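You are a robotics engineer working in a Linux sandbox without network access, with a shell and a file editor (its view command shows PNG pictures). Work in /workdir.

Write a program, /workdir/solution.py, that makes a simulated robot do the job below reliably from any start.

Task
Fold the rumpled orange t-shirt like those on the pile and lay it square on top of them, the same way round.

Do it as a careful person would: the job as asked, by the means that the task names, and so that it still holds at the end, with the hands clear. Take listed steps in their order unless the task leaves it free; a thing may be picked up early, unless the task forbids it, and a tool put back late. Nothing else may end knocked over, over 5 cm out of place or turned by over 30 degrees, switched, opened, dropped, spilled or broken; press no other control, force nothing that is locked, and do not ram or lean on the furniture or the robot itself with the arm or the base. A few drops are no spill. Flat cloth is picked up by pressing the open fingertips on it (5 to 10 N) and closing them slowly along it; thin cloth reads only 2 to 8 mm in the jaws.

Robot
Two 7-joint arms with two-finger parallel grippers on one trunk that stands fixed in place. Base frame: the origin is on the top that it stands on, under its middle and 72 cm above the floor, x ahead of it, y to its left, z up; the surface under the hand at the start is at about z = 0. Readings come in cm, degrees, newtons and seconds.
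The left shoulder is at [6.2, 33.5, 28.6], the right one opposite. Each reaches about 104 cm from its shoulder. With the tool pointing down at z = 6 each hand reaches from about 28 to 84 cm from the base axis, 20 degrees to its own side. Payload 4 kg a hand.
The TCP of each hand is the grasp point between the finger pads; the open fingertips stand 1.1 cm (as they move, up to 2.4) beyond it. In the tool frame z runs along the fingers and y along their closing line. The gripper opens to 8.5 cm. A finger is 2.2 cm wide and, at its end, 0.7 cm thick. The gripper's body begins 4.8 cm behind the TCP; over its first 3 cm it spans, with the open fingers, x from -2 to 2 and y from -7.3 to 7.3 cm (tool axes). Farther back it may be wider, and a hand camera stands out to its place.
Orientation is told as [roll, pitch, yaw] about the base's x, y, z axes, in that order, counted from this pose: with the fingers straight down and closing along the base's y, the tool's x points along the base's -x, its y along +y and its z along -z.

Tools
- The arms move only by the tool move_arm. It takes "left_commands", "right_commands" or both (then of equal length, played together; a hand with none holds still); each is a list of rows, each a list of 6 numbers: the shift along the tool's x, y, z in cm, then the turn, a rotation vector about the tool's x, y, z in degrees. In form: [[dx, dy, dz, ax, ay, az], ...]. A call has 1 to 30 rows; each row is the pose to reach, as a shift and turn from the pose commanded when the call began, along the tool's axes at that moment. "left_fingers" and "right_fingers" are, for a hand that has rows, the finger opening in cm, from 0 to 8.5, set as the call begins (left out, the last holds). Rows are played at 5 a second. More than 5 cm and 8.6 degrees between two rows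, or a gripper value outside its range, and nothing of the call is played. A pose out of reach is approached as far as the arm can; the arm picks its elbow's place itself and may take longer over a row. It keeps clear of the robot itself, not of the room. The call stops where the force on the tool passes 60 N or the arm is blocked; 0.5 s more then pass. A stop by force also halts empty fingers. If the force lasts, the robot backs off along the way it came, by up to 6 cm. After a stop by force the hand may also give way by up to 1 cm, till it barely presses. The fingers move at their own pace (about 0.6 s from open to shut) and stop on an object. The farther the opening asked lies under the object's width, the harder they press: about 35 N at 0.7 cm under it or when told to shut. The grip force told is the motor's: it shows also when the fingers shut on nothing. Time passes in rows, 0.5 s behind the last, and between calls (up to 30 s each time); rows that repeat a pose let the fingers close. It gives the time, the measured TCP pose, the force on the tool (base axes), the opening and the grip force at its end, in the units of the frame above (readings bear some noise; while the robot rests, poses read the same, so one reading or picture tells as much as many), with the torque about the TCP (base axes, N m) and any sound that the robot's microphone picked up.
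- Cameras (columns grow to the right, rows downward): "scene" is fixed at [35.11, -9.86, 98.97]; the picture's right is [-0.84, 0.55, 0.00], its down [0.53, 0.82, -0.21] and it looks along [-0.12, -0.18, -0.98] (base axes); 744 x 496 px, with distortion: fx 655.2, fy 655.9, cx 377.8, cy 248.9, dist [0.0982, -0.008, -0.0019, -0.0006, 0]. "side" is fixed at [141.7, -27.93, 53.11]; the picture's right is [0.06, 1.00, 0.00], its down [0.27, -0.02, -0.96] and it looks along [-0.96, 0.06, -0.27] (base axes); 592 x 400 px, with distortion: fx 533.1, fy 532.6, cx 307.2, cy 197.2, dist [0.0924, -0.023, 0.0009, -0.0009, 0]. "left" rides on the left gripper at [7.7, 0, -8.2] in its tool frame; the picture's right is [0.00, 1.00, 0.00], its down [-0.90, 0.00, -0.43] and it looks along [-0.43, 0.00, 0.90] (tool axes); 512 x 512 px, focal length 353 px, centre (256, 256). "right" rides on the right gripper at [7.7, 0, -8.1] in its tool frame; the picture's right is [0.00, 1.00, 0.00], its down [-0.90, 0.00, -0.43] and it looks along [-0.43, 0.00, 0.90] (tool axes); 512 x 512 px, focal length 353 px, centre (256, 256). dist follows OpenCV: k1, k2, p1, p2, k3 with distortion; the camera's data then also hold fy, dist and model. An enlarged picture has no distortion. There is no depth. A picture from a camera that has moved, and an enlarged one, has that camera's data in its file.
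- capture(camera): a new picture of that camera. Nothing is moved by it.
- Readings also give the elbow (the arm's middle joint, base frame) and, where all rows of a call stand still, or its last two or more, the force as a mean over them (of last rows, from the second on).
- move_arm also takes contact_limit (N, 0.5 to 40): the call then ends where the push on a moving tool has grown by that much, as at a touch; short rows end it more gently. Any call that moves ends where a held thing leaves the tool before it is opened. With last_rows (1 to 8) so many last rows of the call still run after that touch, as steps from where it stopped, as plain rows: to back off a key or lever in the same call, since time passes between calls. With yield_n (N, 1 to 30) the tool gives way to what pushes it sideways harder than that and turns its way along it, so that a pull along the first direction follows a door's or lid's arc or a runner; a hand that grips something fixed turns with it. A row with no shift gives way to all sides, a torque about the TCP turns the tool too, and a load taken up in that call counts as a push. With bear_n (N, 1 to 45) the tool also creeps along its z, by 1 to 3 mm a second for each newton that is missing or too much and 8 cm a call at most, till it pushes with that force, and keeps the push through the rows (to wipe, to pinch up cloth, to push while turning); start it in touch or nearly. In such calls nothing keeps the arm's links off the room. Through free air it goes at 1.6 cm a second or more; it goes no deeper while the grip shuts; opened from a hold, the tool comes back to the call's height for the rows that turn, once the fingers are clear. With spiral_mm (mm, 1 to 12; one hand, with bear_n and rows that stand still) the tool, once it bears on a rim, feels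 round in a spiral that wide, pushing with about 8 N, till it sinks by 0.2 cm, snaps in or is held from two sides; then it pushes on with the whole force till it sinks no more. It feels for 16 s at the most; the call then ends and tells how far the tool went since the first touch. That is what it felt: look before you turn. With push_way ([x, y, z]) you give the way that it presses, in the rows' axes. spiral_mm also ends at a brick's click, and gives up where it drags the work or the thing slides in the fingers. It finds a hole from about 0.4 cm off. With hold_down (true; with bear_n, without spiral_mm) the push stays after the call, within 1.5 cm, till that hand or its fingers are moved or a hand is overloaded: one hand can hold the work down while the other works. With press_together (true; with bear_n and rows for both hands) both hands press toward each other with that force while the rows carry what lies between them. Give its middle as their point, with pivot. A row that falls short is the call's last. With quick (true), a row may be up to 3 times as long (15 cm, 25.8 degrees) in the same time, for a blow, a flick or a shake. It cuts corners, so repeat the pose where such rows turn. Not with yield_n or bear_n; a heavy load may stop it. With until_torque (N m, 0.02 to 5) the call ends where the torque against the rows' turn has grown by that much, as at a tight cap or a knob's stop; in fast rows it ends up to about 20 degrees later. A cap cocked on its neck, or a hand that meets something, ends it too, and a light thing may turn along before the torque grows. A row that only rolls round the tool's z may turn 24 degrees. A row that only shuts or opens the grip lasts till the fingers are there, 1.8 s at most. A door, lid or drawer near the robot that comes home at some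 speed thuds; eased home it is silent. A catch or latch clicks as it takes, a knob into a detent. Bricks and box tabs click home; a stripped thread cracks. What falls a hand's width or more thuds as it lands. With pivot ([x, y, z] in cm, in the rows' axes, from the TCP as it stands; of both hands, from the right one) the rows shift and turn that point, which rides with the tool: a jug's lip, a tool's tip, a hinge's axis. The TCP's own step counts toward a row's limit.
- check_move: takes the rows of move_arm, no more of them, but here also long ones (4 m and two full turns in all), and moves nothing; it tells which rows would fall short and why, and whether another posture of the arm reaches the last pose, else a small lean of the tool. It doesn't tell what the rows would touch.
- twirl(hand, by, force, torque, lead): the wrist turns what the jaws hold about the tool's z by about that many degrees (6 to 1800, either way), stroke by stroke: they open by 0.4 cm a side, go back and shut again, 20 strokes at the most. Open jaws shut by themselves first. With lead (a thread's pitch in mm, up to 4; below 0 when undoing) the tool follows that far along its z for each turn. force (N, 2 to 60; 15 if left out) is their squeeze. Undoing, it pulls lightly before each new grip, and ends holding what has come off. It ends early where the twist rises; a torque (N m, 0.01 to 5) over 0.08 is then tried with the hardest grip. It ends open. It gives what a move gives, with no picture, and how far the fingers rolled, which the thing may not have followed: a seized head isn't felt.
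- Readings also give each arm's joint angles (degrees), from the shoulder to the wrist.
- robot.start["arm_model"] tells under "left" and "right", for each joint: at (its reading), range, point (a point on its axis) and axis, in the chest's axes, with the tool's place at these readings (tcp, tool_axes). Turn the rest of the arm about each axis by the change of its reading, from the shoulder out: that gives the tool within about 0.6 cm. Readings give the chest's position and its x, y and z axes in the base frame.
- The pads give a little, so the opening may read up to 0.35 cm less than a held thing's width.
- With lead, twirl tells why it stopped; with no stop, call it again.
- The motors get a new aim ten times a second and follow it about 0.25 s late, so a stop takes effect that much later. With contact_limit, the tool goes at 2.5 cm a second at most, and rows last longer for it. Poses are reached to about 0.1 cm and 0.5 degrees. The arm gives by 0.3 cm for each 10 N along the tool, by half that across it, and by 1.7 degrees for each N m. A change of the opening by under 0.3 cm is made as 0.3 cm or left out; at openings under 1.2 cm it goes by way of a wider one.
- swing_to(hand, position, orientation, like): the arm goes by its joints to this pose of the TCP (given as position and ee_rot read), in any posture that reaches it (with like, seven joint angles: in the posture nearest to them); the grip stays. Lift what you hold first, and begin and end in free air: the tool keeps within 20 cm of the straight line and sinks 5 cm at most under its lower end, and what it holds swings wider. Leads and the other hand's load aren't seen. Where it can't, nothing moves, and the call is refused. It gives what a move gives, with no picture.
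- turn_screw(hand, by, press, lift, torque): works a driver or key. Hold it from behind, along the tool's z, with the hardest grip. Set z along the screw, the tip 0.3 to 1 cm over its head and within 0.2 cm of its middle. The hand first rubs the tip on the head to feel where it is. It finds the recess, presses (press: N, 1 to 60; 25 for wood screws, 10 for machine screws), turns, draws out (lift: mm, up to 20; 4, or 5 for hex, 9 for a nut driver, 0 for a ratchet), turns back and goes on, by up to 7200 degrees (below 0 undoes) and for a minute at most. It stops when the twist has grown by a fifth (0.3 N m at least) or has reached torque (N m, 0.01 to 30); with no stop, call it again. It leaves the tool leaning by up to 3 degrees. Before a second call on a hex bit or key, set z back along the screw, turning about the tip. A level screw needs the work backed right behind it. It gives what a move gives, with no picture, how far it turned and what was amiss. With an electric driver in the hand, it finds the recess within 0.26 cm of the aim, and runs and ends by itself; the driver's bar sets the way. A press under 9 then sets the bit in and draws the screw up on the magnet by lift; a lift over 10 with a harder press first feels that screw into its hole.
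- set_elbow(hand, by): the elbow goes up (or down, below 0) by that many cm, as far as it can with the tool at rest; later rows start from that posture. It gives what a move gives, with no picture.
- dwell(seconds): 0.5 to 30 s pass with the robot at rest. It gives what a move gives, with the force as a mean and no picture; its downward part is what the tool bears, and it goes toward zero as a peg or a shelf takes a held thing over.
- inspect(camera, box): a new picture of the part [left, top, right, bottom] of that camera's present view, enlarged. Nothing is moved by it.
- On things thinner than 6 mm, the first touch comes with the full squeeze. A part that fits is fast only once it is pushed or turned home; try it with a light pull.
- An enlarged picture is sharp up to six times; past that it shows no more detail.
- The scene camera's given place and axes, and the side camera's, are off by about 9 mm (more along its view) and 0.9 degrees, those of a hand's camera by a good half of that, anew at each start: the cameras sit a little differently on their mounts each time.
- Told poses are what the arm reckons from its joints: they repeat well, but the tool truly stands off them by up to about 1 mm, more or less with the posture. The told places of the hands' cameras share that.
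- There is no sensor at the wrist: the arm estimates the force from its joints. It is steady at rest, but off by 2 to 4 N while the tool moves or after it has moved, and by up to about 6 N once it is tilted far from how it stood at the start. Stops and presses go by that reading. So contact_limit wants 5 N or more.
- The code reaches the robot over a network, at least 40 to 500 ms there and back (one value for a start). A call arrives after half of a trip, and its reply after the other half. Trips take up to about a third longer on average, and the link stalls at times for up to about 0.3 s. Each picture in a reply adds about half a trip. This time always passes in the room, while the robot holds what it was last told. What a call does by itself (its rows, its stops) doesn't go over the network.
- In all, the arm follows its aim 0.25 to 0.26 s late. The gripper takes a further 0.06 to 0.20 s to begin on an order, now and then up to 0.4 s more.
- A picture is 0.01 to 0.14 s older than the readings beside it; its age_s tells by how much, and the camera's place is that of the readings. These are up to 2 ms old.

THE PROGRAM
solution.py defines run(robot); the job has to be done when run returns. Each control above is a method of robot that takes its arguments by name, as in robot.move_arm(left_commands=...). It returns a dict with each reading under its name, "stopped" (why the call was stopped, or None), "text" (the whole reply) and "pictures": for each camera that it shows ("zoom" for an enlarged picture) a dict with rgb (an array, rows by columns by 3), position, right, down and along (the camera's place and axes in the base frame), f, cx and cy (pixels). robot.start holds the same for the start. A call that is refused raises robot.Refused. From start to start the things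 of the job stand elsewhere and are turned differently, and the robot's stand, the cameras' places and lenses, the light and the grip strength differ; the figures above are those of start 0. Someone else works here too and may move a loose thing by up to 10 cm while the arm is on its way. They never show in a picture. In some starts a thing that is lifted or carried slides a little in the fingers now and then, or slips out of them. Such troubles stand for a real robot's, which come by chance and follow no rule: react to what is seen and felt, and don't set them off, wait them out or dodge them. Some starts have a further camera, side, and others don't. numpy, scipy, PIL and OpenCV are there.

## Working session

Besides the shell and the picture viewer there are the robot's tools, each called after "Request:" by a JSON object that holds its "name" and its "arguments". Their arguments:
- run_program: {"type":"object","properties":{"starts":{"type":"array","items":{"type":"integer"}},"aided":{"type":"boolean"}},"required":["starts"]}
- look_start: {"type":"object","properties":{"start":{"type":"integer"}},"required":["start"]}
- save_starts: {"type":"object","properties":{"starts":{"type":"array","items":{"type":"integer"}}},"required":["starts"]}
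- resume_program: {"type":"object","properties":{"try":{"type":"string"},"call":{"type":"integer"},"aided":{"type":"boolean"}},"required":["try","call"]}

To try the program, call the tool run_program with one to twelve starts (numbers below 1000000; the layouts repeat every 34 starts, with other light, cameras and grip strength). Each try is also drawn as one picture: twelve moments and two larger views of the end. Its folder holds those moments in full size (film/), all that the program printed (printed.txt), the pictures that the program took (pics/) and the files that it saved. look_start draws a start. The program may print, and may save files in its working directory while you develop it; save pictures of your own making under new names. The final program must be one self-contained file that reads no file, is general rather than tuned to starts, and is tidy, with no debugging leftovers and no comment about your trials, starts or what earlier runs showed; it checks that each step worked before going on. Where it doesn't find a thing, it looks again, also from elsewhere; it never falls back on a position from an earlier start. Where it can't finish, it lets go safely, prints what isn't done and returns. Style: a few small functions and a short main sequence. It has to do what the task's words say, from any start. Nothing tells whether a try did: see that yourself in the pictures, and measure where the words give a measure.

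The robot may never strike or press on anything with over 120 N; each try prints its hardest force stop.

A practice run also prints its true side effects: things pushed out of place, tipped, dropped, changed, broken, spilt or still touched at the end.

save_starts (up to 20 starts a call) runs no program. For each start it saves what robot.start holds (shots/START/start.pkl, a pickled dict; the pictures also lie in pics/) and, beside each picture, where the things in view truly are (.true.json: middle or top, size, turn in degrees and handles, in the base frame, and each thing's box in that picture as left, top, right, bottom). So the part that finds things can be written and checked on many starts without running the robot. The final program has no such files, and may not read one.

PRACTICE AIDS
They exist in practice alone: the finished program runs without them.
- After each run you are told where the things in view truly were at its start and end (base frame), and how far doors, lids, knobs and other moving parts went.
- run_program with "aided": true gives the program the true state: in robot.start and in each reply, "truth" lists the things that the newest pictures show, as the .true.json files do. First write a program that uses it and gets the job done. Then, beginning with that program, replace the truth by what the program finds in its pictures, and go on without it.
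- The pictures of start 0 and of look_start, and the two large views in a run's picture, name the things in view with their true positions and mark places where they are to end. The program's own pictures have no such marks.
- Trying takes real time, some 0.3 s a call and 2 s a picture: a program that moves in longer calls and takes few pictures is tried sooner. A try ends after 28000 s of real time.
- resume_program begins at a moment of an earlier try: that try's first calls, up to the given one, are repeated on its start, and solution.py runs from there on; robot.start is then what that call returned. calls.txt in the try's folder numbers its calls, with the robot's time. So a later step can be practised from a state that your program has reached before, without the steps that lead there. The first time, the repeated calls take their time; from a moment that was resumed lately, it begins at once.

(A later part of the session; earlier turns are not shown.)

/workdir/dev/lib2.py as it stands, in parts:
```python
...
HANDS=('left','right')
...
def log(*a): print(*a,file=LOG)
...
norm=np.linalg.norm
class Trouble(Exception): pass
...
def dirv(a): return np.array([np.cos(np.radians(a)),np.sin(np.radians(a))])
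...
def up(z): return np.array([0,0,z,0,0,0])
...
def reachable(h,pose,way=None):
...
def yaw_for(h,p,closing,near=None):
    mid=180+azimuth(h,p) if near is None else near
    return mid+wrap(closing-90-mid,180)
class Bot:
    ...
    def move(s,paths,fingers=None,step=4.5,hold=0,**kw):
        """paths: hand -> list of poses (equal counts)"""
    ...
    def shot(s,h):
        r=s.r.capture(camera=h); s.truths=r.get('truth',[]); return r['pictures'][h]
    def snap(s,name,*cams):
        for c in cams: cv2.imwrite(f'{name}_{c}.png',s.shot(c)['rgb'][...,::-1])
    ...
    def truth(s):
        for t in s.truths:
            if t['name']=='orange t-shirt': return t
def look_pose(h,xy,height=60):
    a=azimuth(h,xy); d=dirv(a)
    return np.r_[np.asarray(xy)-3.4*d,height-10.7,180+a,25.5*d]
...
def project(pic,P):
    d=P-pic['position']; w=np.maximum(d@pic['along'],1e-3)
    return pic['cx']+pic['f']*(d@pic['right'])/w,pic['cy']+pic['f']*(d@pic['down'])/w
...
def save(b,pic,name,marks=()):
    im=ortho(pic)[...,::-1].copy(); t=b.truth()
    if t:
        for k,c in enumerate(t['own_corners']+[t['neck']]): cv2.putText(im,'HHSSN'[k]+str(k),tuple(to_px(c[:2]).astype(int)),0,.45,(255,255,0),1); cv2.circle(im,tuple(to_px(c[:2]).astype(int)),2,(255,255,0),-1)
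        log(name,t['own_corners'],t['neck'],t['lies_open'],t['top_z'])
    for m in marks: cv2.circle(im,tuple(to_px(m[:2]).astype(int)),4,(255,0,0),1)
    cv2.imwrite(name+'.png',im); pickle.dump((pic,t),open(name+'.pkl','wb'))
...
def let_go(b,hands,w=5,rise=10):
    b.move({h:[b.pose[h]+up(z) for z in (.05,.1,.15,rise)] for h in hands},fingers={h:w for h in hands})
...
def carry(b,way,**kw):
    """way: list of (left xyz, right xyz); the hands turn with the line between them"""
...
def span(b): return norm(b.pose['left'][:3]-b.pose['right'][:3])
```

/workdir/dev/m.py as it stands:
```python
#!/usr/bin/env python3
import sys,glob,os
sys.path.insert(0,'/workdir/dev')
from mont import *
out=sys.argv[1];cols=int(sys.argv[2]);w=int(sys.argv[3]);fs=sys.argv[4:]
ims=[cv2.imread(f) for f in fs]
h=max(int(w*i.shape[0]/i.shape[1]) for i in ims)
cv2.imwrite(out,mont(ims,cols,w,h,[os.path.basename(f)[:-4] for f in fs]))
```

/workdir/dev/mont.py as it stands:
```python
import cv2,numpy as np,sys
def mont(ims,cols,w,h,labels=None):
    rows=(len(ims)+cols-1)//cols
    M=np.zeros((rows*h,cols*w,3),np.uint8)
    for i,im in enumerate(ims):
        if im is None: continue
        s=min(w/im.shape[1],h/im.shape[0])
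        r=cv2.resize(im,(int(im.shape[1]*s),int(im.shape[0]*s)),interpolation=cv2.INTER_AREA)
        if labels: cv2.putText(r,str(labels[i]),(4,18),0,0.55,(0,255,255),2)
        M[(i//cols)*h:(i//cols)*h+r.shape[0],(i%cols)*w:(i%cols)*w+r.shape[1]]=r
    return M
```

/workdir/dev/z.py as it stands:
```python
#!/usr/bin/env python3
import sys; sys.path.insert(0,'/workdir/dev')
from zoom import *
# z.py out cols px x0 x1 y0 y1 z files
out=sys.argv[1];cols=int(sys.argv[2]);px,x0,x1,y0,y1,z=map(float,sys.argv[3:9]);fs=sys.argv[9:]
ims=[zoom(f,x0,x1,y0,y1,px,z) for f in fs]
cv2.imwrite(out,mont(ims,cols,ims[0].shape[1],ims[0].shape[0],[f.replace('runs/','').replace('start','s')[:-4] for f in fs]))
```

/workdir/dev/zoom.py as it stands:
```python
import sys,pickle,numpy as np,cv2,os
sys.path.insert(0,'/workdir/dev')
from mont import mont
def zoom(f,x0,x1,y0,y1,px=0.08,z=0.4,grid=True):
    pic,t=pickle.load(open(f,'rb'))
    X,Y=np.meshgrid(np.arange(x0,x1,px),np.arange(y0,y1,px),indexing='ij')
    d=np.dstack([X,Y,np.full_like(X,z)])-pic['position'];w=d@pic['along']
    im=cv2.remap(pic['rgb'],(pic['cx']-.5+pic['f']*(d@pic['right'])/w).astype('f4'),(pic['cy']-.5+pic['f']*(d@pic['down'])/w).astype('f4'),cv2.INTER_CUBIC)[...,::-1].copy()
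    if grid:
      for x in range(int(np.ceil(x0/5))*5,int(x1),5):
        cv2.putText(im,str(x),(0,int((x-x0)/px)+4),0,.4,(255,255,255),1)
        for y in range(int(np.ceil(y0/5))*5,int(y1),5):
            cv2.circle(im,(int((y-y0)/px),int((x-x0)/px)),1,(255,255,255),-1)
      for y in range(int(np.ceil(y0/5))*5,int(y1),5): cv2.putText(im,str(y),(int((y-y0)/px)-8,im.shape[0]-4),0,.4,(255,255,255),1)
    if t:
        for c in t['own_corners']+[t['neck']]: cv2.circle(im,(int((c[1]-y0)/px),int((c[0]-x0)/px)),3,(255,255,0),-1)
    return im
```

```bash
cd /workdir; cat > dev/r.py <<'E'
#!/usr/bin/env python3
# r.py NNN [names...] : rows = starts, cols = ortho pics
import sys,glob,os,numpy as np,cv2
sys.path.insert(0,'/workdir/dev')
from mont import mont
ds=sorted(glob.glob(f'/workdir/runs/{sys.argv[1]}_start*'),key=lambda d:int(d.split('start')[-1]))
pat=sys.argv[2:] or ['*']
rows=[sorted(set(f[:-4] for p in pat for f in glob.glob(f'{d}/{p}.pkl'))) for d in ds]
n=max(map(len,rows)); w=min(420,1900//n); ims=[];names=[]
for d,r in zip(ds,rows):
    for k in range(n):
        if k<len(r): ims.append(cv2.imread(r[k]+'.png')[30:370,60:560]); names.append(d.split('start')[-1]+' '+os.path.basename(r[k]))
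        else: ims.append(np.zeros((34,50,3),'u1')); names.append('')
cv2.imwrite('/workdir/dev/v.png',mont(ims,n,w,int(w*.68),names))
E
python3 dev/r.py 010 '[b-i]*'; cat runs/010_start1/log.txt | cut -c1-150 | tail -62
```

```text
  mv l [49.  22.  19.  90.4  0.3  0.5] err 0.06 F [-0.5, -0.7, -1.0] w 4.97 n 6 t 58.0(+2.4) real 16  [ -9  29 -36  96  20  60  56]
  mv l [ 28.4  -3.9  39.4 120.5  12.9 -22. ] err 0.24 F [-0.7, -1.4, -1.8] w 8.52 n 9 t 61.2(+3.2) real 21  [  6  -1 -50  96  -2  58   3]
d_diag [[29.3, -6.6, 0.8], [49.2, -28.8, 2.1], [15.2, -11.3, 0.5], [48.6, 22.4, -6.9]] [27.9, 14.0, 0.2] 0.64 3.7
  mv l [ 17.7 -10.7   3.3 150.9  -0.1  -0.3] err 0.30 F [0.3, -0.3, -2.9] w 2.96 n 9 t 64.8(+3.6) real 21  [ 60  43 -22 104  25  36 -68]
  mv l [ 17.8 -10.7   2.6 150.9  -0.1  -0.3] err 0.75 F [-0.1, 1.8, 10.0] w 3.0 n 4 t 66.3(+1.5) real 12  [ 60  44 -21 104  26  35 -68]
  mv l [ 17.8 -10.8   2.7 150.9  -0.2  -0.4] err 0.18 F [0.7, -1.3, 5.6] w 0.4 n 4 t 72.6(+6.3) real 53  [ 60  44 -21 104  25  35 -68]
gap 35.70717294886281
  mv l [47.7  8.5 17.5 82.6 -0.6  0.6] err 0.41 F [-0.1, -1.2, -1.4] w 0.36 n 30 t 79.3(+6.7) real 115  [  7  37 -38  88  24  64  46]
  mv r [ 43.4 -27.1   9.4 221.4  -0.4   0. ] err 0.09 F [-0.5, 0.3, -0.8] w 0.29 n 30 t 79.3(+6.7) real 115  [  6  27  -3 116   2  36  30]
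  mv l [61.   8.4  4.  75.  -0.5 -0.1] err 0.15 F [-0.4, -0.8, -0.4] w 0.36 n 5 t 81.0(+1.7) real 21  [  8  60 -33  68  32  61  60]
  mv r [ 52.  -27.1   4.  214.3   0.1  -0.2] err 0.08 F [-1.1, -0.4, -0.8] w 0.29 n 5 t 81.0(+1.7) real 21  [  7  41   0 102   0  36  26]
  mv l [61.   8.5 14.  75.  -0.4  0. ] err 0.04 F [0.5, -1.1, -2.3] w 5.01 n 6 t 84.2(+3.2) real 18  [  8  53 -35  63  29  72  63]
  mv r [ 52.  -27.   14.1 214.4   0.2  -0.1] err 0.06 F [-0.7, 0.7, 0.4] w 5.04 n 6 t 84.2(+3.2) real 18  [ 6 31 -1 97  1 51 26]
  mv r [ 30.1 -63.9  42.  128.1  -0.    0.2] err 0.17 F [1.9, 0.1, -1.1] w 8.52 n 12 t 88.0(+3.8) real 6  [-29  11  30  74  -5  96   6]
  mv l [ 33.9  -2.3  47.3 128.3  15.9 -20.1] err 0.04 F [0.4, -0.5, -1.3] w 8.52 n 12 t 88.0(+3.8) real 6  [ 11   2 -41  79   2  72  -1]
e_flat [[25.8, -31.5, 0.2], [49.9, -27.0, -9.3], [50.9, 8.5, -15.9], [25.0, 7.4, 0.1]] [37.5, 14.5, 0.2] 0.69 2.7
  mv l [27.1 10.7  3.2 93.8 -0.1 -0. ] err 0.15 F [1.2, -1.2, -1.9] w 3.04 n 21 t 93.2(+5.2) real 7  [ 29  34 -22 131  37  20   2]
  mv r [ 29.8 -29.    3.  273.4   0.4 -15.4] err 0.22 F [2.1, -1.5, 1.8] w 3.0 n 21 t 93.2(+5.2) real 7  [ 26  32   0 140  46  19  20]
  mv l [27.2 10.7  2.6 93.8  0.1 -0.1] err 0.66 F [-0.6, 1.1, 8.0] w 3.08 n 4 t 94.6(+1.4) real 9  [ 31  34 -20 132  38  18   1]
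  mv r [ 29.9 -29.1   2.8 273.5   0.7 -15.3] err 0.26 F [1.6, 1.2, 4.5] w 3.0 n 4 t 94.6(+1.4) real 9  [ 27  33   0 140  47  18  19]
  mv l [27.2 10.6  2.6 93.7  0.3 -0.3] err 0.18 F [-0.2, -0.4, 5.2] w 0.33 n 4 t 97.3(+2.7) real 26  [ 31  34 -19 132  38  18   1]
  mv r [ 29.8 -29.2   2.9 273.4   0.8 -15.2] err 0.15 F [2.4, 1.0, 3.0] w 0.33 n 4 t 97.3(+2.7) real 26  [ 27  32   0 140  47  18  19]
L 39.85322320716356
  mv l [53.5 14.1 29.7 90.1  0.1  0.1] err 0.35 F [0.2, -2.4, -2.2] w 0.33 n 14 t 101.5(+4.2) real 34  [  0  34 -41  69  22  84  51]
  mv r [ 53.4 -27.8  30.  269.9  -0.  -15.1] err 0.07 F [0.9, 1.0, 1.7] w 0.33 n 14 t 101.5(+4.2) real 34  [  6  27 -14  75  20  84  66]
  mv l [25.4 13.2  3.4 90.1  0.2  0.1] err 0.21 F [2.8, 0.0, -1.0] w 0.33 n 12 t 105.5(+4.0) real 30  [ 30  31 -20 137  41  16   2]
  mv r [ 25.3 -27.3   3.3 270.   -4.6 -16.4] err 0.21 F [2.6, -1.3, 2.3] w 0.33 n 12 t 105.5(+4.0) real 30  [ 30  32  -4 140  35  23  21]
  mv l [25.3 13.2 13.3 90.1  0.3  0.1] err 0.09 F [0.6, 0.3, -2.0] w 3.0 n 6 t 107.8(+2.3) real 18  [ 10  17 -43 130  20  38  21]
  mv r [ 25.3 -27.1  13.3 269.7  -4.7 -16.7] err 0.16 F [3.3, -0.3, 0.2] w 3.04 n 6 t 107.8(+2.3) real 18  [ 22  14 -13 134  19  47  38]
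  mv r [ 30.2 -64.   42.  128.2  -0.2  -0.1] err 0.17 F [0.3, 0.8, 1.0] w 8.52 n 18 t 112.9(+5.1) real 10  [-26  11  33  74  -6  95   7]
  mv l [ 35.5  -2.3  47.3 129.9  16.1 -19.4] err 0.30 F [0.6, -0.4, -2.5] w 8.52 n 18 t 112.9(+5.1) real 10  [  8   4 -45  78   4  73  -3]
f_one [[27.8, -29.7, 0.2], [49.0, -27.4, -4.0], [51.1, 8.8, -12.9], [39.1, 7.6, 0.7]] [34.5, 16.4, 0.2] 0.64 2.7
  mv l [45.4 12.8  3.2 90.1 -0.3 -0.3] err 0.25 F [-0.5, 0.1, -1.6] w 2.96 n 20 t 118.6(+5.7) real 10  [  6  45 -31 105  35  38  31]
  mv r [ 45.4 -26.3   3.3 269.8   0.1  -0.1] err 0.13 F [-0.8, -3.1, 0.3] w 3.08 n 20 t 118.6(+5.7) real 10  [  6  37  -4 115   6  27  74]
  mv l [45.5 12.7  2.6 90.1 -0.1 -0.3] err 0.60 F [-1.1, 1.0, 7.7] w 3.0 n 4 t 120.1(+1.5) real 11  [  6  46 -30 106  36  37  30]
  mv r [ 45.5 -26.3   2.5 269.8   0.1  -0.1] err 0.79 F [-1.0, -1.5, 6.8] w 3.08 n 4 t 120.1(+1.5) real 11  [  6  38  -4 115   6  26  74]
  mv l [45.5 12.7  2.6 89.8  0.2 -0.5] err 0.15 F [0.6, -0.9, 3.8] w 0.36 n 4 t 126.3(+6.2) real 82  [  6  45 -30 106  36  37  31]
  mv r [ 45.6 -26.3   2.6 269.8   0.2   0.1] err 0.12 F [0.3, -1.8, 4.8] w 0.33 n 4 t 126.3(+6.2) real 82  [  6  38  -4 115   6  26  74]
  mv l [44.5 13.4  3.  89.8 -0.3 -0.3] err 0.26 F [-1.5, -1.4, 2.4] w 0.4 n 13 t 129.6(+3.3) real 44  [  6  44 -30 108  35  37  31]
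  mv r [ 44.5 -26.7   3.  269.8  -0.2   0. ] err 0.17 F [1.3, -0.8, 1.9] w 0.33 n 13 t 129.6(+3.3) real 44  [  5  37  -5 116   7  26  73]
  mv l [44.5 13.4 12.8 89.8 -0.1 -0.3] err 0.18 F [0.4, 0.2, -1.5] w 3.0 n 6 t 133.1(+3.5) real 17  [  0  35 -39 103  27  51  37]
  mv r [ 44.5 -26.7  13.  269.8   0.    0. ] err 0.12 F [0.9, -1.3, -0.6] w 3.0 n 6 t 133.1(+3.5) real 17  [  2  25  -8 112   5  43  75]
  mv r [ 30.  -64.   41.9 128.2   0.3   0.1] err 0.12 F [-0.9, -2.0, 1.3] w 8.52 n 18 t 138.2(+5.1) real 6  [-29  11  30  74  -5  95   6]
  mv l [ 33.3  -2.3  47.3 127.8  15.7 -20.4] err 0.03 F [0.4, -0.2, -3.0] w 8.52 n 18 t 138.2(+5.1) real 6  [  5   1 -47  80   1  72  -1]
g_two [[28.0, -30.0, 0.2], [38.7, -26.6, 1.1], [32.5, 10.6, 0.8], [40.2, 7.5, 0.6]] [34.2, 16.5, 0.9] 0.51 3.0
  mv l [ 43.1  -6.5   3.8 180.2  -0.    0.4] err 0.17 F [-1.6, -0.1, -1.4] w 3.0 n 17 t 143.3(+5.1) real 11  [ 33  51 -24  84  25  49 -66]
  mv r [ 26.8  -6.8   3.9 179.8  -0.1  -0.2] err 0.11 F [-0.7, -1.5, -0.8] w 2.96 n 17 t 143.3(+5.1) real 11  [ 40  33 -15 126  22  22 -73]
  mv l [ 43.1  -6.6   2.8 180.2   0.1   0.3] err 1.01 F [-0.5, 1.6, 4.9] w 3.0 n 4 t 144.8(+1.5) real 10  [ 33  52 -23  84  25  48 -66]
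  mv r [ 26.7  -6.8   2.9 179.8  -0.1  -0.2] err 0.99 F [0.8, -0.4, 1.8] w 2.96 n 4 t 144.8(+1.5) real 10  [ 41  34 -13 126  22  20 -74]
  mv l [ 43.2  -6.7   2.8 180.1   0.3   0. ] err 0.15 F [-0.3, -2.2, 4.0] w 0.23 n 4 t 151.0(+6.2) real 40  [ 33  52 -23  84  25  48 -66]
  mv r [ 26.8  -6.7   3.1 179.8  -0.1   0. ] err 0.06 F [-1.1, -1.3, 1.4] w 0.23 n 4 t 151.0(+6.2) real 40  [ 41  34 -14 127  22  20 -74]
  mv l [ 43.4  -6.7  32.8 180.1   0.1   0.2] err 0.24 F [-0.2, 0.1, -1.3] w 0.23 n 7 t 153.1(+2.1) real 15  [ 33  36 -28  55  16  91 -57]
  mv r [ 26.5  -6.7  33.  179.8   0.    0.2] err 0.04 F [0.8, 0.5, 0.2] w 0.23 n 7 t 153.1(+2.1) real 15  [ 27   4 -26  98   2  77 -54]
  mv l [ 15.2  41.5  29.  269.8  -0.5   0.1] err 0.21 F [0.8, -1.9, -1.5] w 0.23 n 16 t 157.8(+4.7) real 25  [-18 -26  12 127   5  78 -61]
  mv r [ 14.9  24.5  28.9 269.7  -0.2  -0.1] err 0.10 F [0.9, -0.9, -1.6] w 0.23 n 16 t 157.8(+4.7) real 25  [ 64  45 -42  51  28  92  -6]
  mv l [ 38.5  41.5   8.2 270.8  -0.5   0.1] err 0.19 F [-0.7, -0.7, -1.9] w 0.23 n 8 t 161.6(+3.8) real 22  [-11  25   4 124  -3  30 -72]
  mv r [ 38.4  24.6   8.  270.4  -0.4  -0.2] err 0.10 F [-1.1, 0.1, 0.7] w 0.23 n 8 t 161.6(+3.8) real 22  [ 48  65 -37  47  34  75  14]
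  mv l [ 38.5  41.5  18.1 270.8  -0.5  -0. ] err 0.12 F [-0.1, -1.1, -2.6] w 3.04 n 6 t 165.3(+3.7) real 17  [ -9  13   5 116  -1  50 -74]
  mv r [ 38.5  24.5  17.8 270.4  -0.5  -0.2] err 0.19 F [-0.1, -2.0, 2.0] w 3.04 n 6 t 165.3(+3.7) real 17  [ 50  60 -38  38  32  88  17]
  mv r [ 40.1 -19.9  35.  200.1   0.   -0.1] err 0.17 F [0.1, 0.5, 0.8] w 8.52 n 12 t 169.2(+3.9) real 4  [ -4   9 -30  89   4  82  -6]
  mv l [ 24.5  33.   34.3 179.9  12.5   0.1] err 0.08 F [1.5, 1.2, -1.2] w 8.52 n 12 t 169.2(+3.9) real 4  [  5 -27   2 120   1  75  -3]
i_end [[20.4, 24.4, 4.4], [23.6, 44.4, 0.7], [16.0, 40.1, 4.1], [18.9, 29.3, 5.9]] [14.3, 33.1, 3.2] 0.35 7.6
```

View /workdir/dev/v.png

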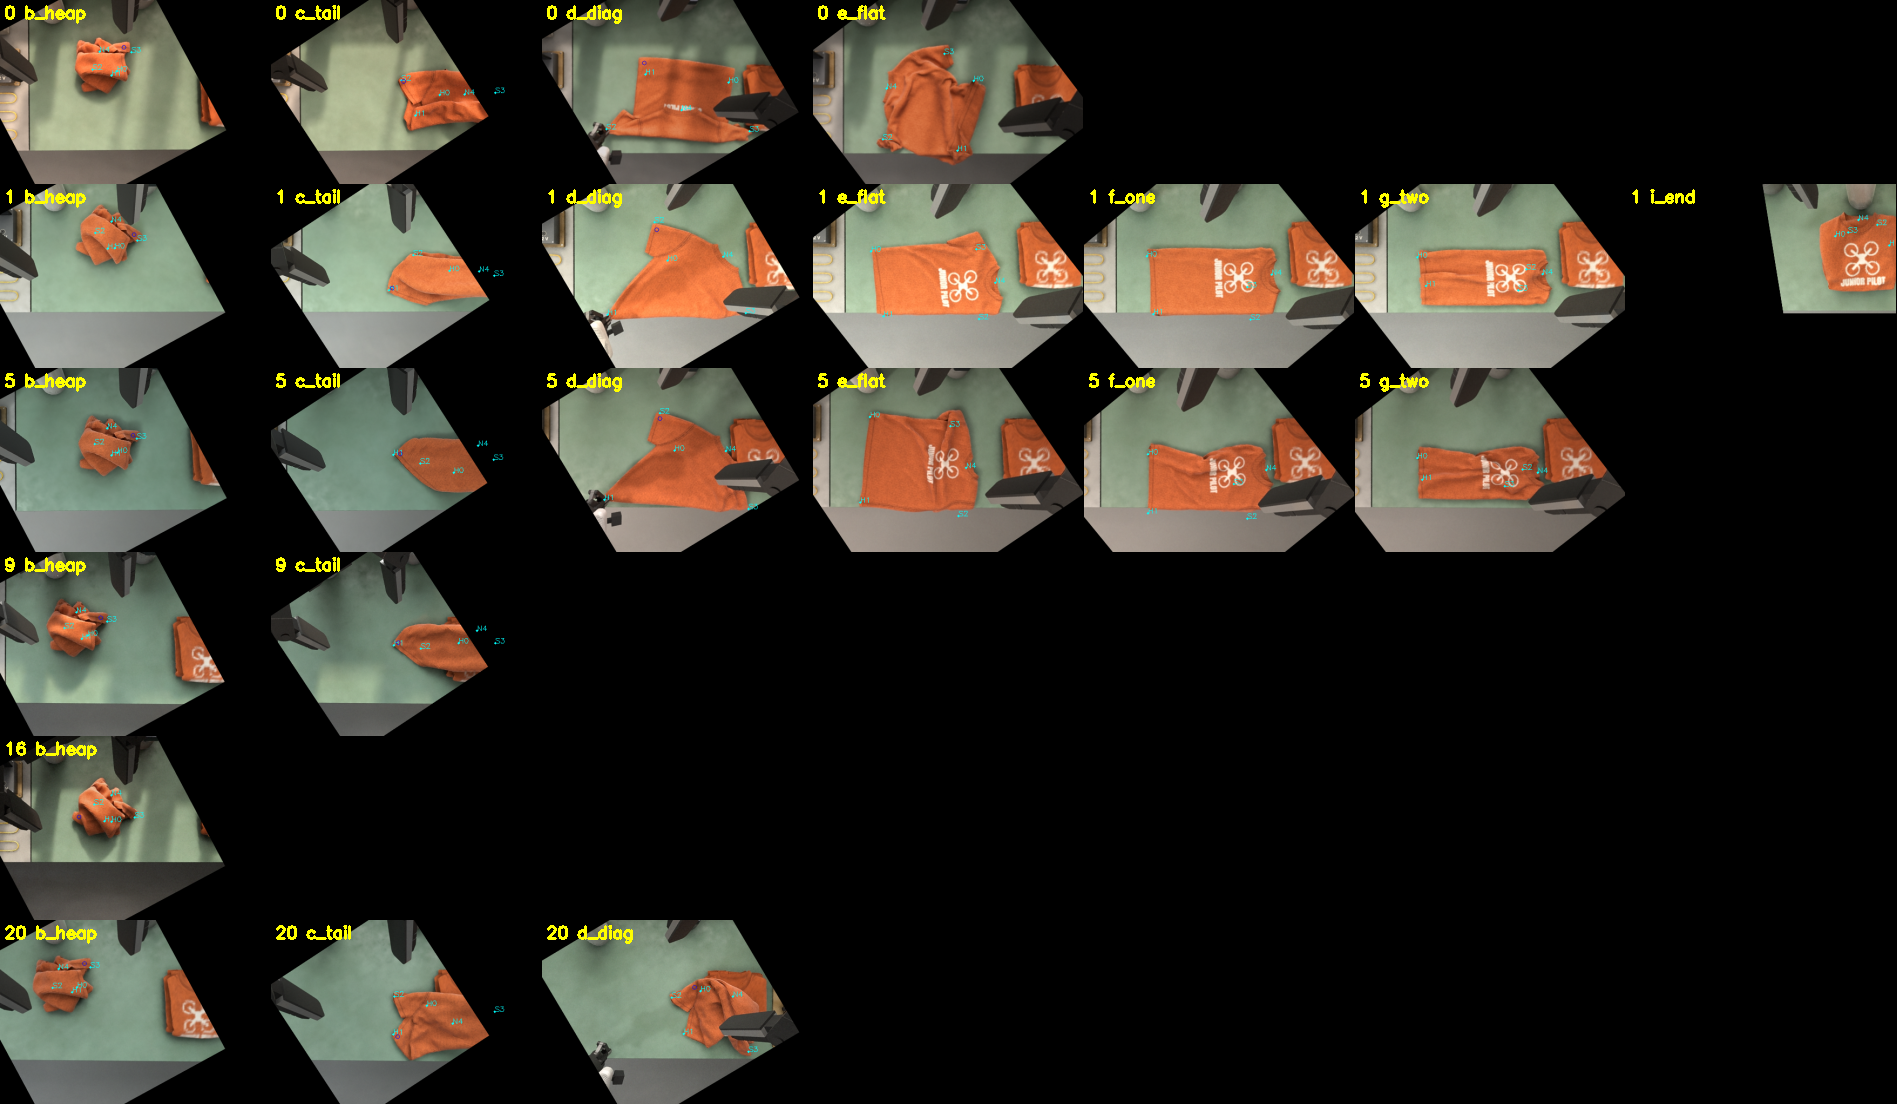

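```bash
cd /workdir && R=runs/010_start1; python3 dev/z.py dev/v1.png 3 0.095 12 55 -38 22 0.4 $R/e_flat.pkl $R/f_one.pkl $R/g_two.pkl; python3 dev/z.py dev/v2.png 1 0.07 8 45 14 52 6 $R/i_end.pkl;  python3 dev/m.py dev/v3.png 6 316 $R/f[12]_{left,right}.png $R/g1_*.png $R/h[123]_{left,right}.png $R/f1_side.png $R/h?_side.png $R/i_side.png dev/v2.png; python3 -c "
import cv2,numpy as np
a,b=cv2.imread('dev/v1.png'),cv2.imread('dev/v3.png'); w=min(a.shape[1],b.shape[1]); cv2.imwrite('dev/v.png',np.vstack([a[:,:w],b[:,:w]]))"
```

```text
(no output)
```

View /workdir/dev/v.png

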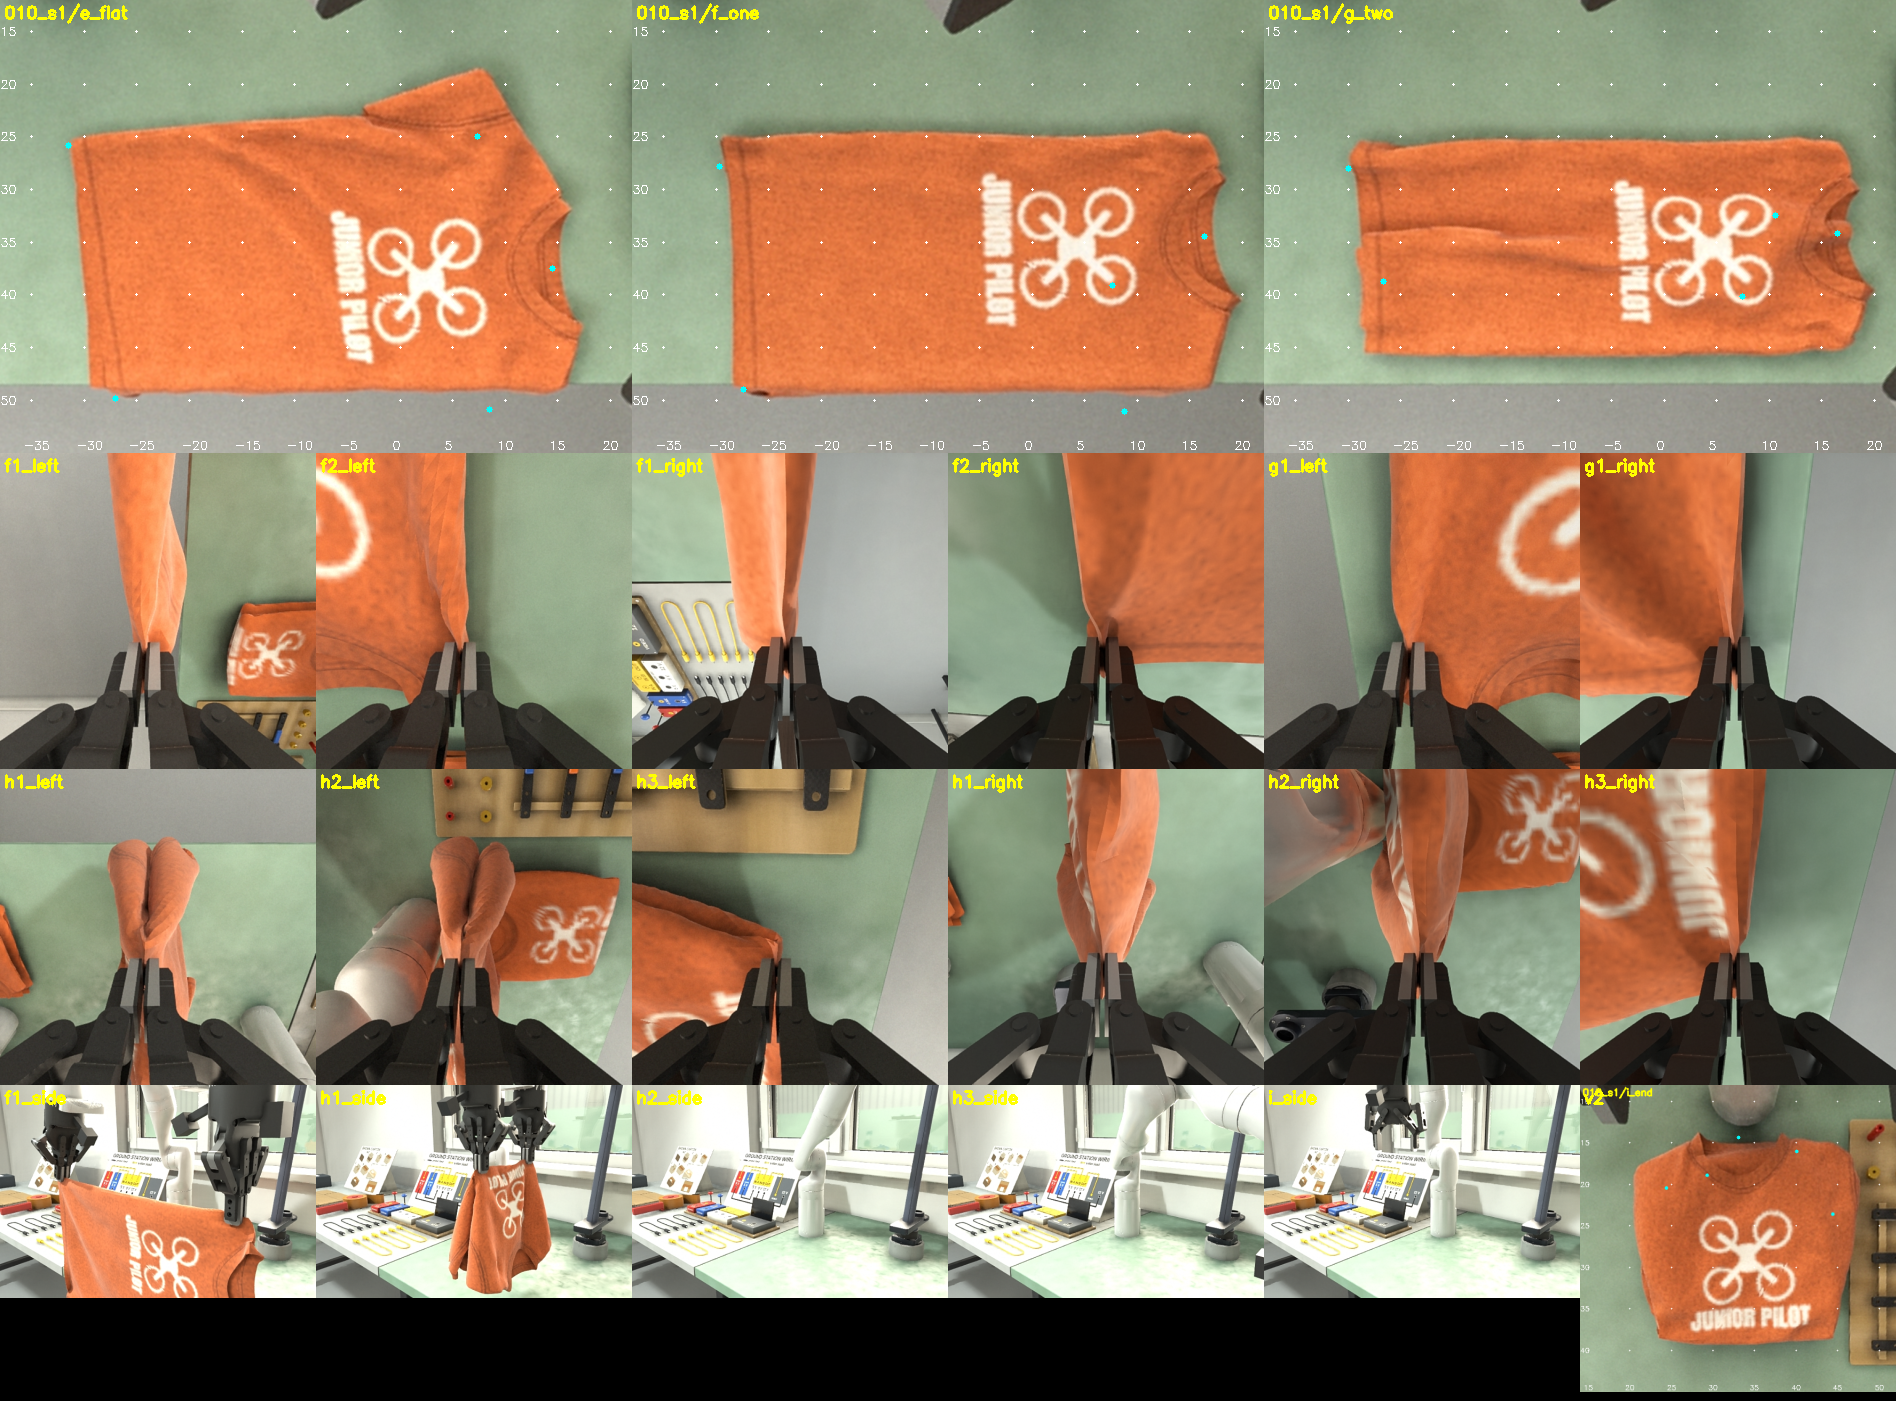

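```bash
cd /workdir && sed -n 45,56p runs/010_start1/calls.txt; for s in 0 9 20 5; do echo == $s; tail -7 runs/010_start$s/log.txt | cut -c1-190; done; grep -n "w 0\." runs/010_start20/log.txt | cut -c1-150 | head -20; python3 dev/m.py dev/v.png 2 700 runs/010_start1/h1_side.png runs/010_start1/f1_side.png runs/010_start1/film/11*.png  runs/010_start1/film/10*.png
```

```text
45 129.8 s capture
46 130.0 s capture
47 133.1 s move_arm
48 138.2 s move_arm
49 138.3 s capture
50 143.3 s move_arm
51 144.8 s move_arm
52 151.0 s move_arm
53 153.1 s move_arm
54 153.3 s capture
55 153.5 s capture
56 153.7 s capture
== 0
  mv r [ 52.  -28.1  14.1 175.6   0.3   0.1] err 0.11 F [-0.4, 0.1, -1.1] w 5.0 n 6 t 87.6(+3.4) real 21  [  1  31  -6  97   4  51 -14]
  mv r [ 30.  -64.   42.  128.    0.1  -0.3] err 0.06 F [0.8, 1.2, 1.9] w 8.48 n 12 t 91.8(+4.2) real 5  [-38  10  18  74  -3  95   3]
  mv l [ 33.9  -3.4  47.3 127.2  15.5 -20.2] err 0.03 F [-0.7, 1.0, -1.0] w 8.52 n 12 t 91.8(+4.2) real 5  [ -1   6 -60  78   8  73  -5]
e_flat [[30.9, 6.5, 3.5], [56.8, 0.6, 2.1], [52.4, -27.1, 3.3], [20.9, -4.4, 0.1]] [33.6, -25.6, 0.2] 0.66 3.8
  mv l [ 39.3 -13.8  23.2 123.2   4.6  -8.2] err 5.35 F [-0.8, 1.1, -2.2] w 3.0 n 18 t 98.3(+6.5) real 6 stopped in row 17 (right hand): the force on the tool passed its limit [ 28  41 -48  
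  mv r [ 28.4 -18.6  21.7 246.2  -0.2   1.7] err 10.13 F [-1.0, -0.6, -0.7] w 3.04 n 18 t 98.3(+6.5) real 6 stopped in row 17 (right hand): the force on the tool passed its limit [-74 -14 -8
SHORT stopped in row 17 (right hand): the force on the tool passed its limit at 60 N (the readings are from after the stop); the commanded pose is now the measured one ['left hand out of rea
== 9
  mv l [ 25.1 -15.6   2.4 116.    0.    0. ] err 0.05 F [-1.2, -0.1, 2.2] w 0.42 n 4 t 31.4(+2.4) real 25  [ 48  53 -34  89  37  48 -33]
  mv l [ 35.   29.   30.9 116.    0.    0.2] err 0.09 F [0.1, -1.3, -0.7] w 0.42 n 27 t 38.0(+6.6) real 72  [-24   0 -31 106   0  73  56]
  mv r [ 32.  -15.9  31.1 213.5  20.8  13.5] err 0.23 F [-0.1, 0.7, 1.0] w 8.51 n 12 t 41.4(+3.4) real 27  [ 19 -16  -9 124  -5  47   7]
c_tail [[34.8, 16.5, 4.3], [35.5, -7.5, 0.2], [36.6, 2.4, 0.9], [34.6, 30.1, 28.9]] [30.0, 23.3, 10.5] 0.26 33.7
  mv r [ 34.7  -5.6   3.3 272.7   0.2   0.5] err 0.26 F [1.5, 1.5, 1.8] w 3.04 n 11 t 45.4(+4.0) real 28  [ 33  38 -14 116  18  27  31]
  mv r [ 34.7  -5.7   3.  272.7   0.3   0.6] err 0.34 F [-0.6, -0.4, 3.0] w 3.04 n 4 t 47.1(+1.7) real 15  [ 33  38 -14 116  18  27  31]
  mv r [ 34.6  -5.8   3.1 272.7   0.3   0.5] err 0.16 F [1.9, 0.7, 0.8] w 0.08 n 4 t 54.5(+7.4) real 60  [ 33  38 -14 116  18  27  31]
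== 20
  mv r [ 48.9 -28.    4.9 253.6  -0.2   0.1] err 0.17 F [0.1, 0.5, 0.3] w 0.0 n 24 t 55.1(+6.3) real 60  [  3  37  -4 108   4  34  63]
  mv l [ 49.   22.   19.1 114.7  -0.1  -0. ] err 0.08 F [-0.8, -0.3, -0.5] w 5.04 n 6 t 57.4(+2.3) real 16  [-14  31 -43  96  24  62  28]
  mv l [ 28.2  -4.   39.1 120.7  13.  -21.7] err 0.25 F [0.1, -1.0, 2.2] w 8.53 n 9 t 60.6(+3.2) real 3  [ -5  -1 -62  97  -2  58   3]
d_diag [[27.4, 5.7, 4.2], [43.0, -0.5, 0.2], [29.7, -4.9, 0.1], [49.6, 23.6, 1.3]] [29.4, 17.7, 5.4] 0.29 9.4
  mv l [ 25.9   3.4   3.2 126.2  -0.1  -0.1] err 0.07 F [0.5, -2.0, 1.7] w 2.95 n 9 t 63.4(+2.8) real 9  [ 31  39 -33 122  44  30 -45]
  mv l [ 25.9   3.4   2.9 126.2   0.    0. ] err 0.32 F [0.3, -1.8, 3.6] w 2.95 n 4 t 64.8(+1.4) real 13  [ 32  40 -32 122  44  29 -45]
  mv l [ 25.8   3.4   3.  126.1   0.2   0.2] err 0.15 F [1.5, 0.1, 1.2] w 0.36 n 4 t 67.6(+2.8) real 29  [ 33  39 -32 122  44  30 -45]
== 5
g_two [[34.3, -29.9, 0.5], [42.4, -28.1, 0.3], [38.5, 9.0, 0.1], [44.8, 2.5, 0.9]] [39.8, 14.7, 0.2] 0.45 3.8
  mv l [ 47.5 -12.7   3.8 180.   -0.2   0.1] err 0.16 F [-1.0, -0.1, 0.1] w 2.94 n 16 t 135.1(+4.7) real 13  [ 37  59 -22  64  22  60 -61]
  mv r [ 31.3 -12.9   3.7 180.    0.2  -0.2] err 0.23 F [-1.9, -0.6, 0.8] w 3.01 n 16 t 135.1(+4.7) real 13  [ 27  33 -15 128  24  20 -63]
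  mv l [ 47.6 -12.8   2.8 180.    0.    0. ] err 0.98 F [0.1, 1.5, 3.1] w 3.01 n 4 t 136.5(+1.4) real 11  [ 37  60 -22  64  22  58 -61]
  mv r [ 31.3 -12.9   3.1 180.    0.1  -0.2] err 0.60 F [-0.7, -0.4, 1.4] w 3.01 n 4 t 136.5(+1.4) real 11  [ 27  33 -14 129  25  19 -63]
  mv l [ 47.7 -12.7   2.9 180.1   0.   -0.1] err 0.10 F [0.3, 0.9, 2.7] w 0.35 n 4 t 143.4(+6.9) real 47  [ 37  59 -22  65  22  58 -61]
  mv r [ 31.1 -12.9   3.3 179.9   0.1  -0.2] err 0.12 F [0.5, -2.1, 0.0] w 0.0 n 4 t 143.4(+6.9) real 47  [ 27  33 -14 129  24  19 -63]
11:  mv l [ 17.3 -21.9   3.  129.1   0.1  -0.3] err 0.09 F [0.2, -0.6, -0.3] w 0.36 n 4 t 28.2(+2.0) real 23  [ 58  57 -38  80  39  55 -55]
12:  mv l [ 35.   28.9  31.  128.9  -0.3   0.2] err 0.09 F [0.2, -1.5, -0.3] w 0.36 n 27 t 35.0(+6.8) real 68  [-34   0 -41 106   0  74  43]
17:  mv r [ 44.2  -5.9   2.7 268.2   0.1   0.3] err 0.06 F [0.2, -0.5, 4.3] w 0.15 n 4 t 48.8(+6.3) real 54  [ 26  43 -12 101  14  35  40]
19:  mv l [ 49.   22.    9.1 114.6  -0.2   0. ] err 0.10 F [-0.5, -0.6, -1.2] w 0.36 n 24 t 55.1(+6.3) real 60  [ -9  40 -36 103  31  47  23]
20:  mv r [ 48.9 -28.    4.9 253.6  -0.2   0.1] err 0.17 F [0.1, 0.5, 0.3] w 0.0 n 24 t 55.1(+6.3) real 60  [  3  37  -4 108   4  34  63]
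26:  mv l [ 25.8   3.4   3.  126.1   0.2   0.2] err 0.15 F [1.5, 0.1, 1.2] w 0.36 n 4 t 67.6(+2.8) real 29  [ 33  39 -32 122  44  30 -45]
```

View /workdir/dev/v.png

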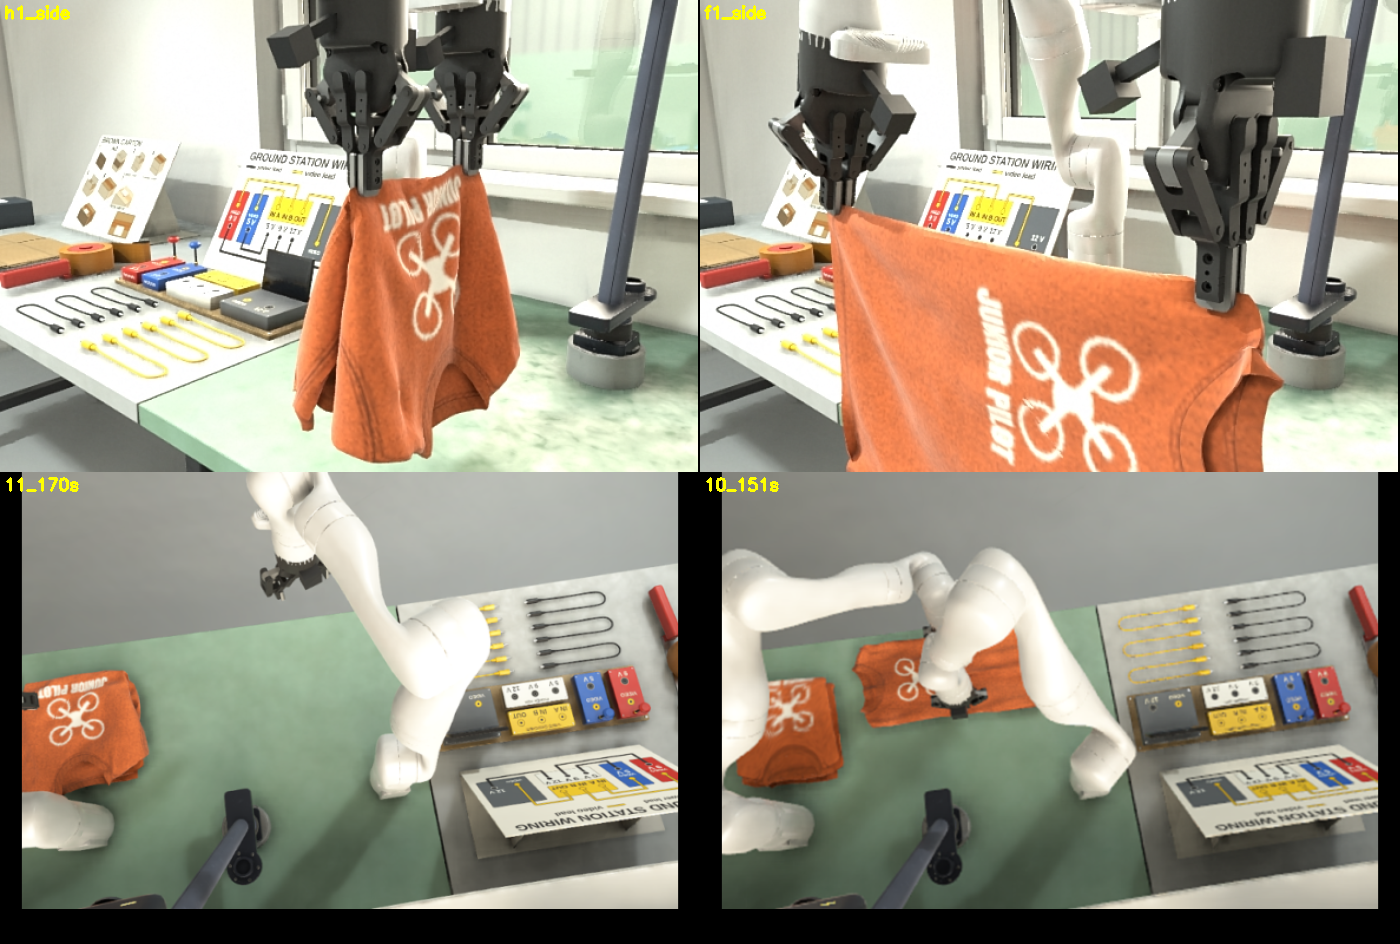

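```bash
cd /workdir && cat >> dev/lib2.py <<'E'
def pinch(b,spots,w=3.,force=9,top=3.6,hover=12):
    """spots: hand -> (xy, closing angle)"""
    at={}
    for h,(p,c) in spots.items():
        yaw=yaw_for(h,p,c); at[h]=reachable(h,np.r_[p[:2],2,yaw],dirv(yaw))-up(2)
    b.move({h:[a+up(hover),a+up(top)] for h,a in at.items()},fingers={h:w for h in at})
    b.move({h:[b.pose[h]] for h in at},hold=8,bear_n=force)
    b.move({h:[b.pose[h]] for h in at},hold=2,bear_n=force,fingers={h:0 for h in at})
def peek(b,name,P,size=22,cam='side'):
    if not hasattr(b,'cams'): b.cams={}
    if cam not in b.cams: b.cams[cam]=b.shot(cam)
    c=b.cams[cam]; P=np.array(P,float); u,v=project(c,P); r=c['f']*size/norm(P-c['position']); H,W=c['rgb'].shape[:2]
    box=[int(max(0,u-r)),int(max(0,v-r)),int(min(W,u+r)),int(min(H,v+r))]
    if box[2]-box[0]>20 and box[3]-box[1]>20: cv2.imwrite(f'{name}_{cam}.png',b.r.inspect(camera=cam,box=box)['pictures']['zoom']['rgb'][...,::-1])
def held(b):
    for h in HANDS:
        if b.last[h+'_width']<.1: raise Trouble('empty '+h)
E
cp solution.py dev/full_010.py
cat > solution.py <<'E'
import sys,os
sys.path.insert(0,'/workdir/dev')
from lib2 import *
def job(b):
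    px,py,xn=27,32.3,24.6; ym=-5.5
    pinch(b,{'left':([xn+18.6,ym],90),'right':([xn+3,ym],90)},w=4.5,force=10,top=4); held(b)
    L=span(b)+.5
    def both(x,y,z,a): d=np.r_[dirv(a),0]*L/2; return np.array([x,y,z])+d,np.array([x,y,z])-d
    carry(b,[both(xn+10.8,ym,14,0)]); peek(b,'h0',[35,ym,8]); b.snap('h0','left')
    carry(b,[both(xn+10.8,ym,32,0)]); peek(b,'h1',[35,ym,20]); b.snap('h1','left')
    carry(b,[both(xn+8,ym+(py-ym)*k,32,90*k) for k in (.33,.67)]+[both(px-10,py,32,90),both(px-10,py,27,90)]); b.snap('h2','left','right')
    carry(b,[both(px-1,py,22,90),both(px+7,py,13,90),both(px+11,py,8,90)]); b.snap('h3','left','right')
    let_go(b,HANDS,w=3)
    b.move({'right':[[40,-20,35,200]],'left':[look_pose('left',[px,py],45)]},fingers={'left':8.5,'right':8.5})
    save(b,b.shot('left'),'i_end')
    pinch(b,{'left':([px-7,py+7.5],0),'right':([px-7,py-7.5],0)},w=6,force=12,top=10,hover=16); held(b)
    carry(b,[(b.pose['left'][:3]+[8,0,12],b.pose['right'][:3]+[8,0,12])]); b.snap('j','left','right','scene'); log(b.truth())
def run(robot):
    b=Bot(robot)
    try: job(b)
    except Trouble as e: print('trouble',e,b.last['clock'])
E
```

```text
(no output)
```

Request:
{"name": "resume_program", "arguments": {"try": "010_start1", "call": 48, "aided": true}}

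```text
start 1: the program ran to its end; ended at 177 s after 26 calls; force stops 0; side effects: club tee is still touched; picture: runs/011_start1/film.png
truly, at the start (base frame, cm): orange t-shirt middle [20.8, -14.1, 3.3], its own corners (two of the hem, then the upper outer ends) [[24.6, -10.6, 3.5], [24.8, -13.1, 0.1], [19.0, -17.7, 0.1], [21.8, -2.1, 1.1]], the middle of its top edge [14.9, -11.7, 0.2], 17% lying open
truly, at the end (base frame, cm): orange t-shirt middle [30.5, 32.9, 10.1], its own corners (two of the hem, then the upper outer ends) [[28.1, 21.7, 17.7], [23.3, 38.1, 11.0], [27.7, 36.2, 16.1], [28.3, 31.2, 11.7]], the middle of its top edge [26.4, 30.7, 14.9], 19% lying open; folded orange t-shirt middle [27.0, 32.3, 3.1], turned 91.0 degrees; folded orange t-shirt middle [26.2, 31.8, 1.0], turned 89.0 degrees; arm parts board middle [26.8, 56.2, 1.1], turned 90.0 degrees
```

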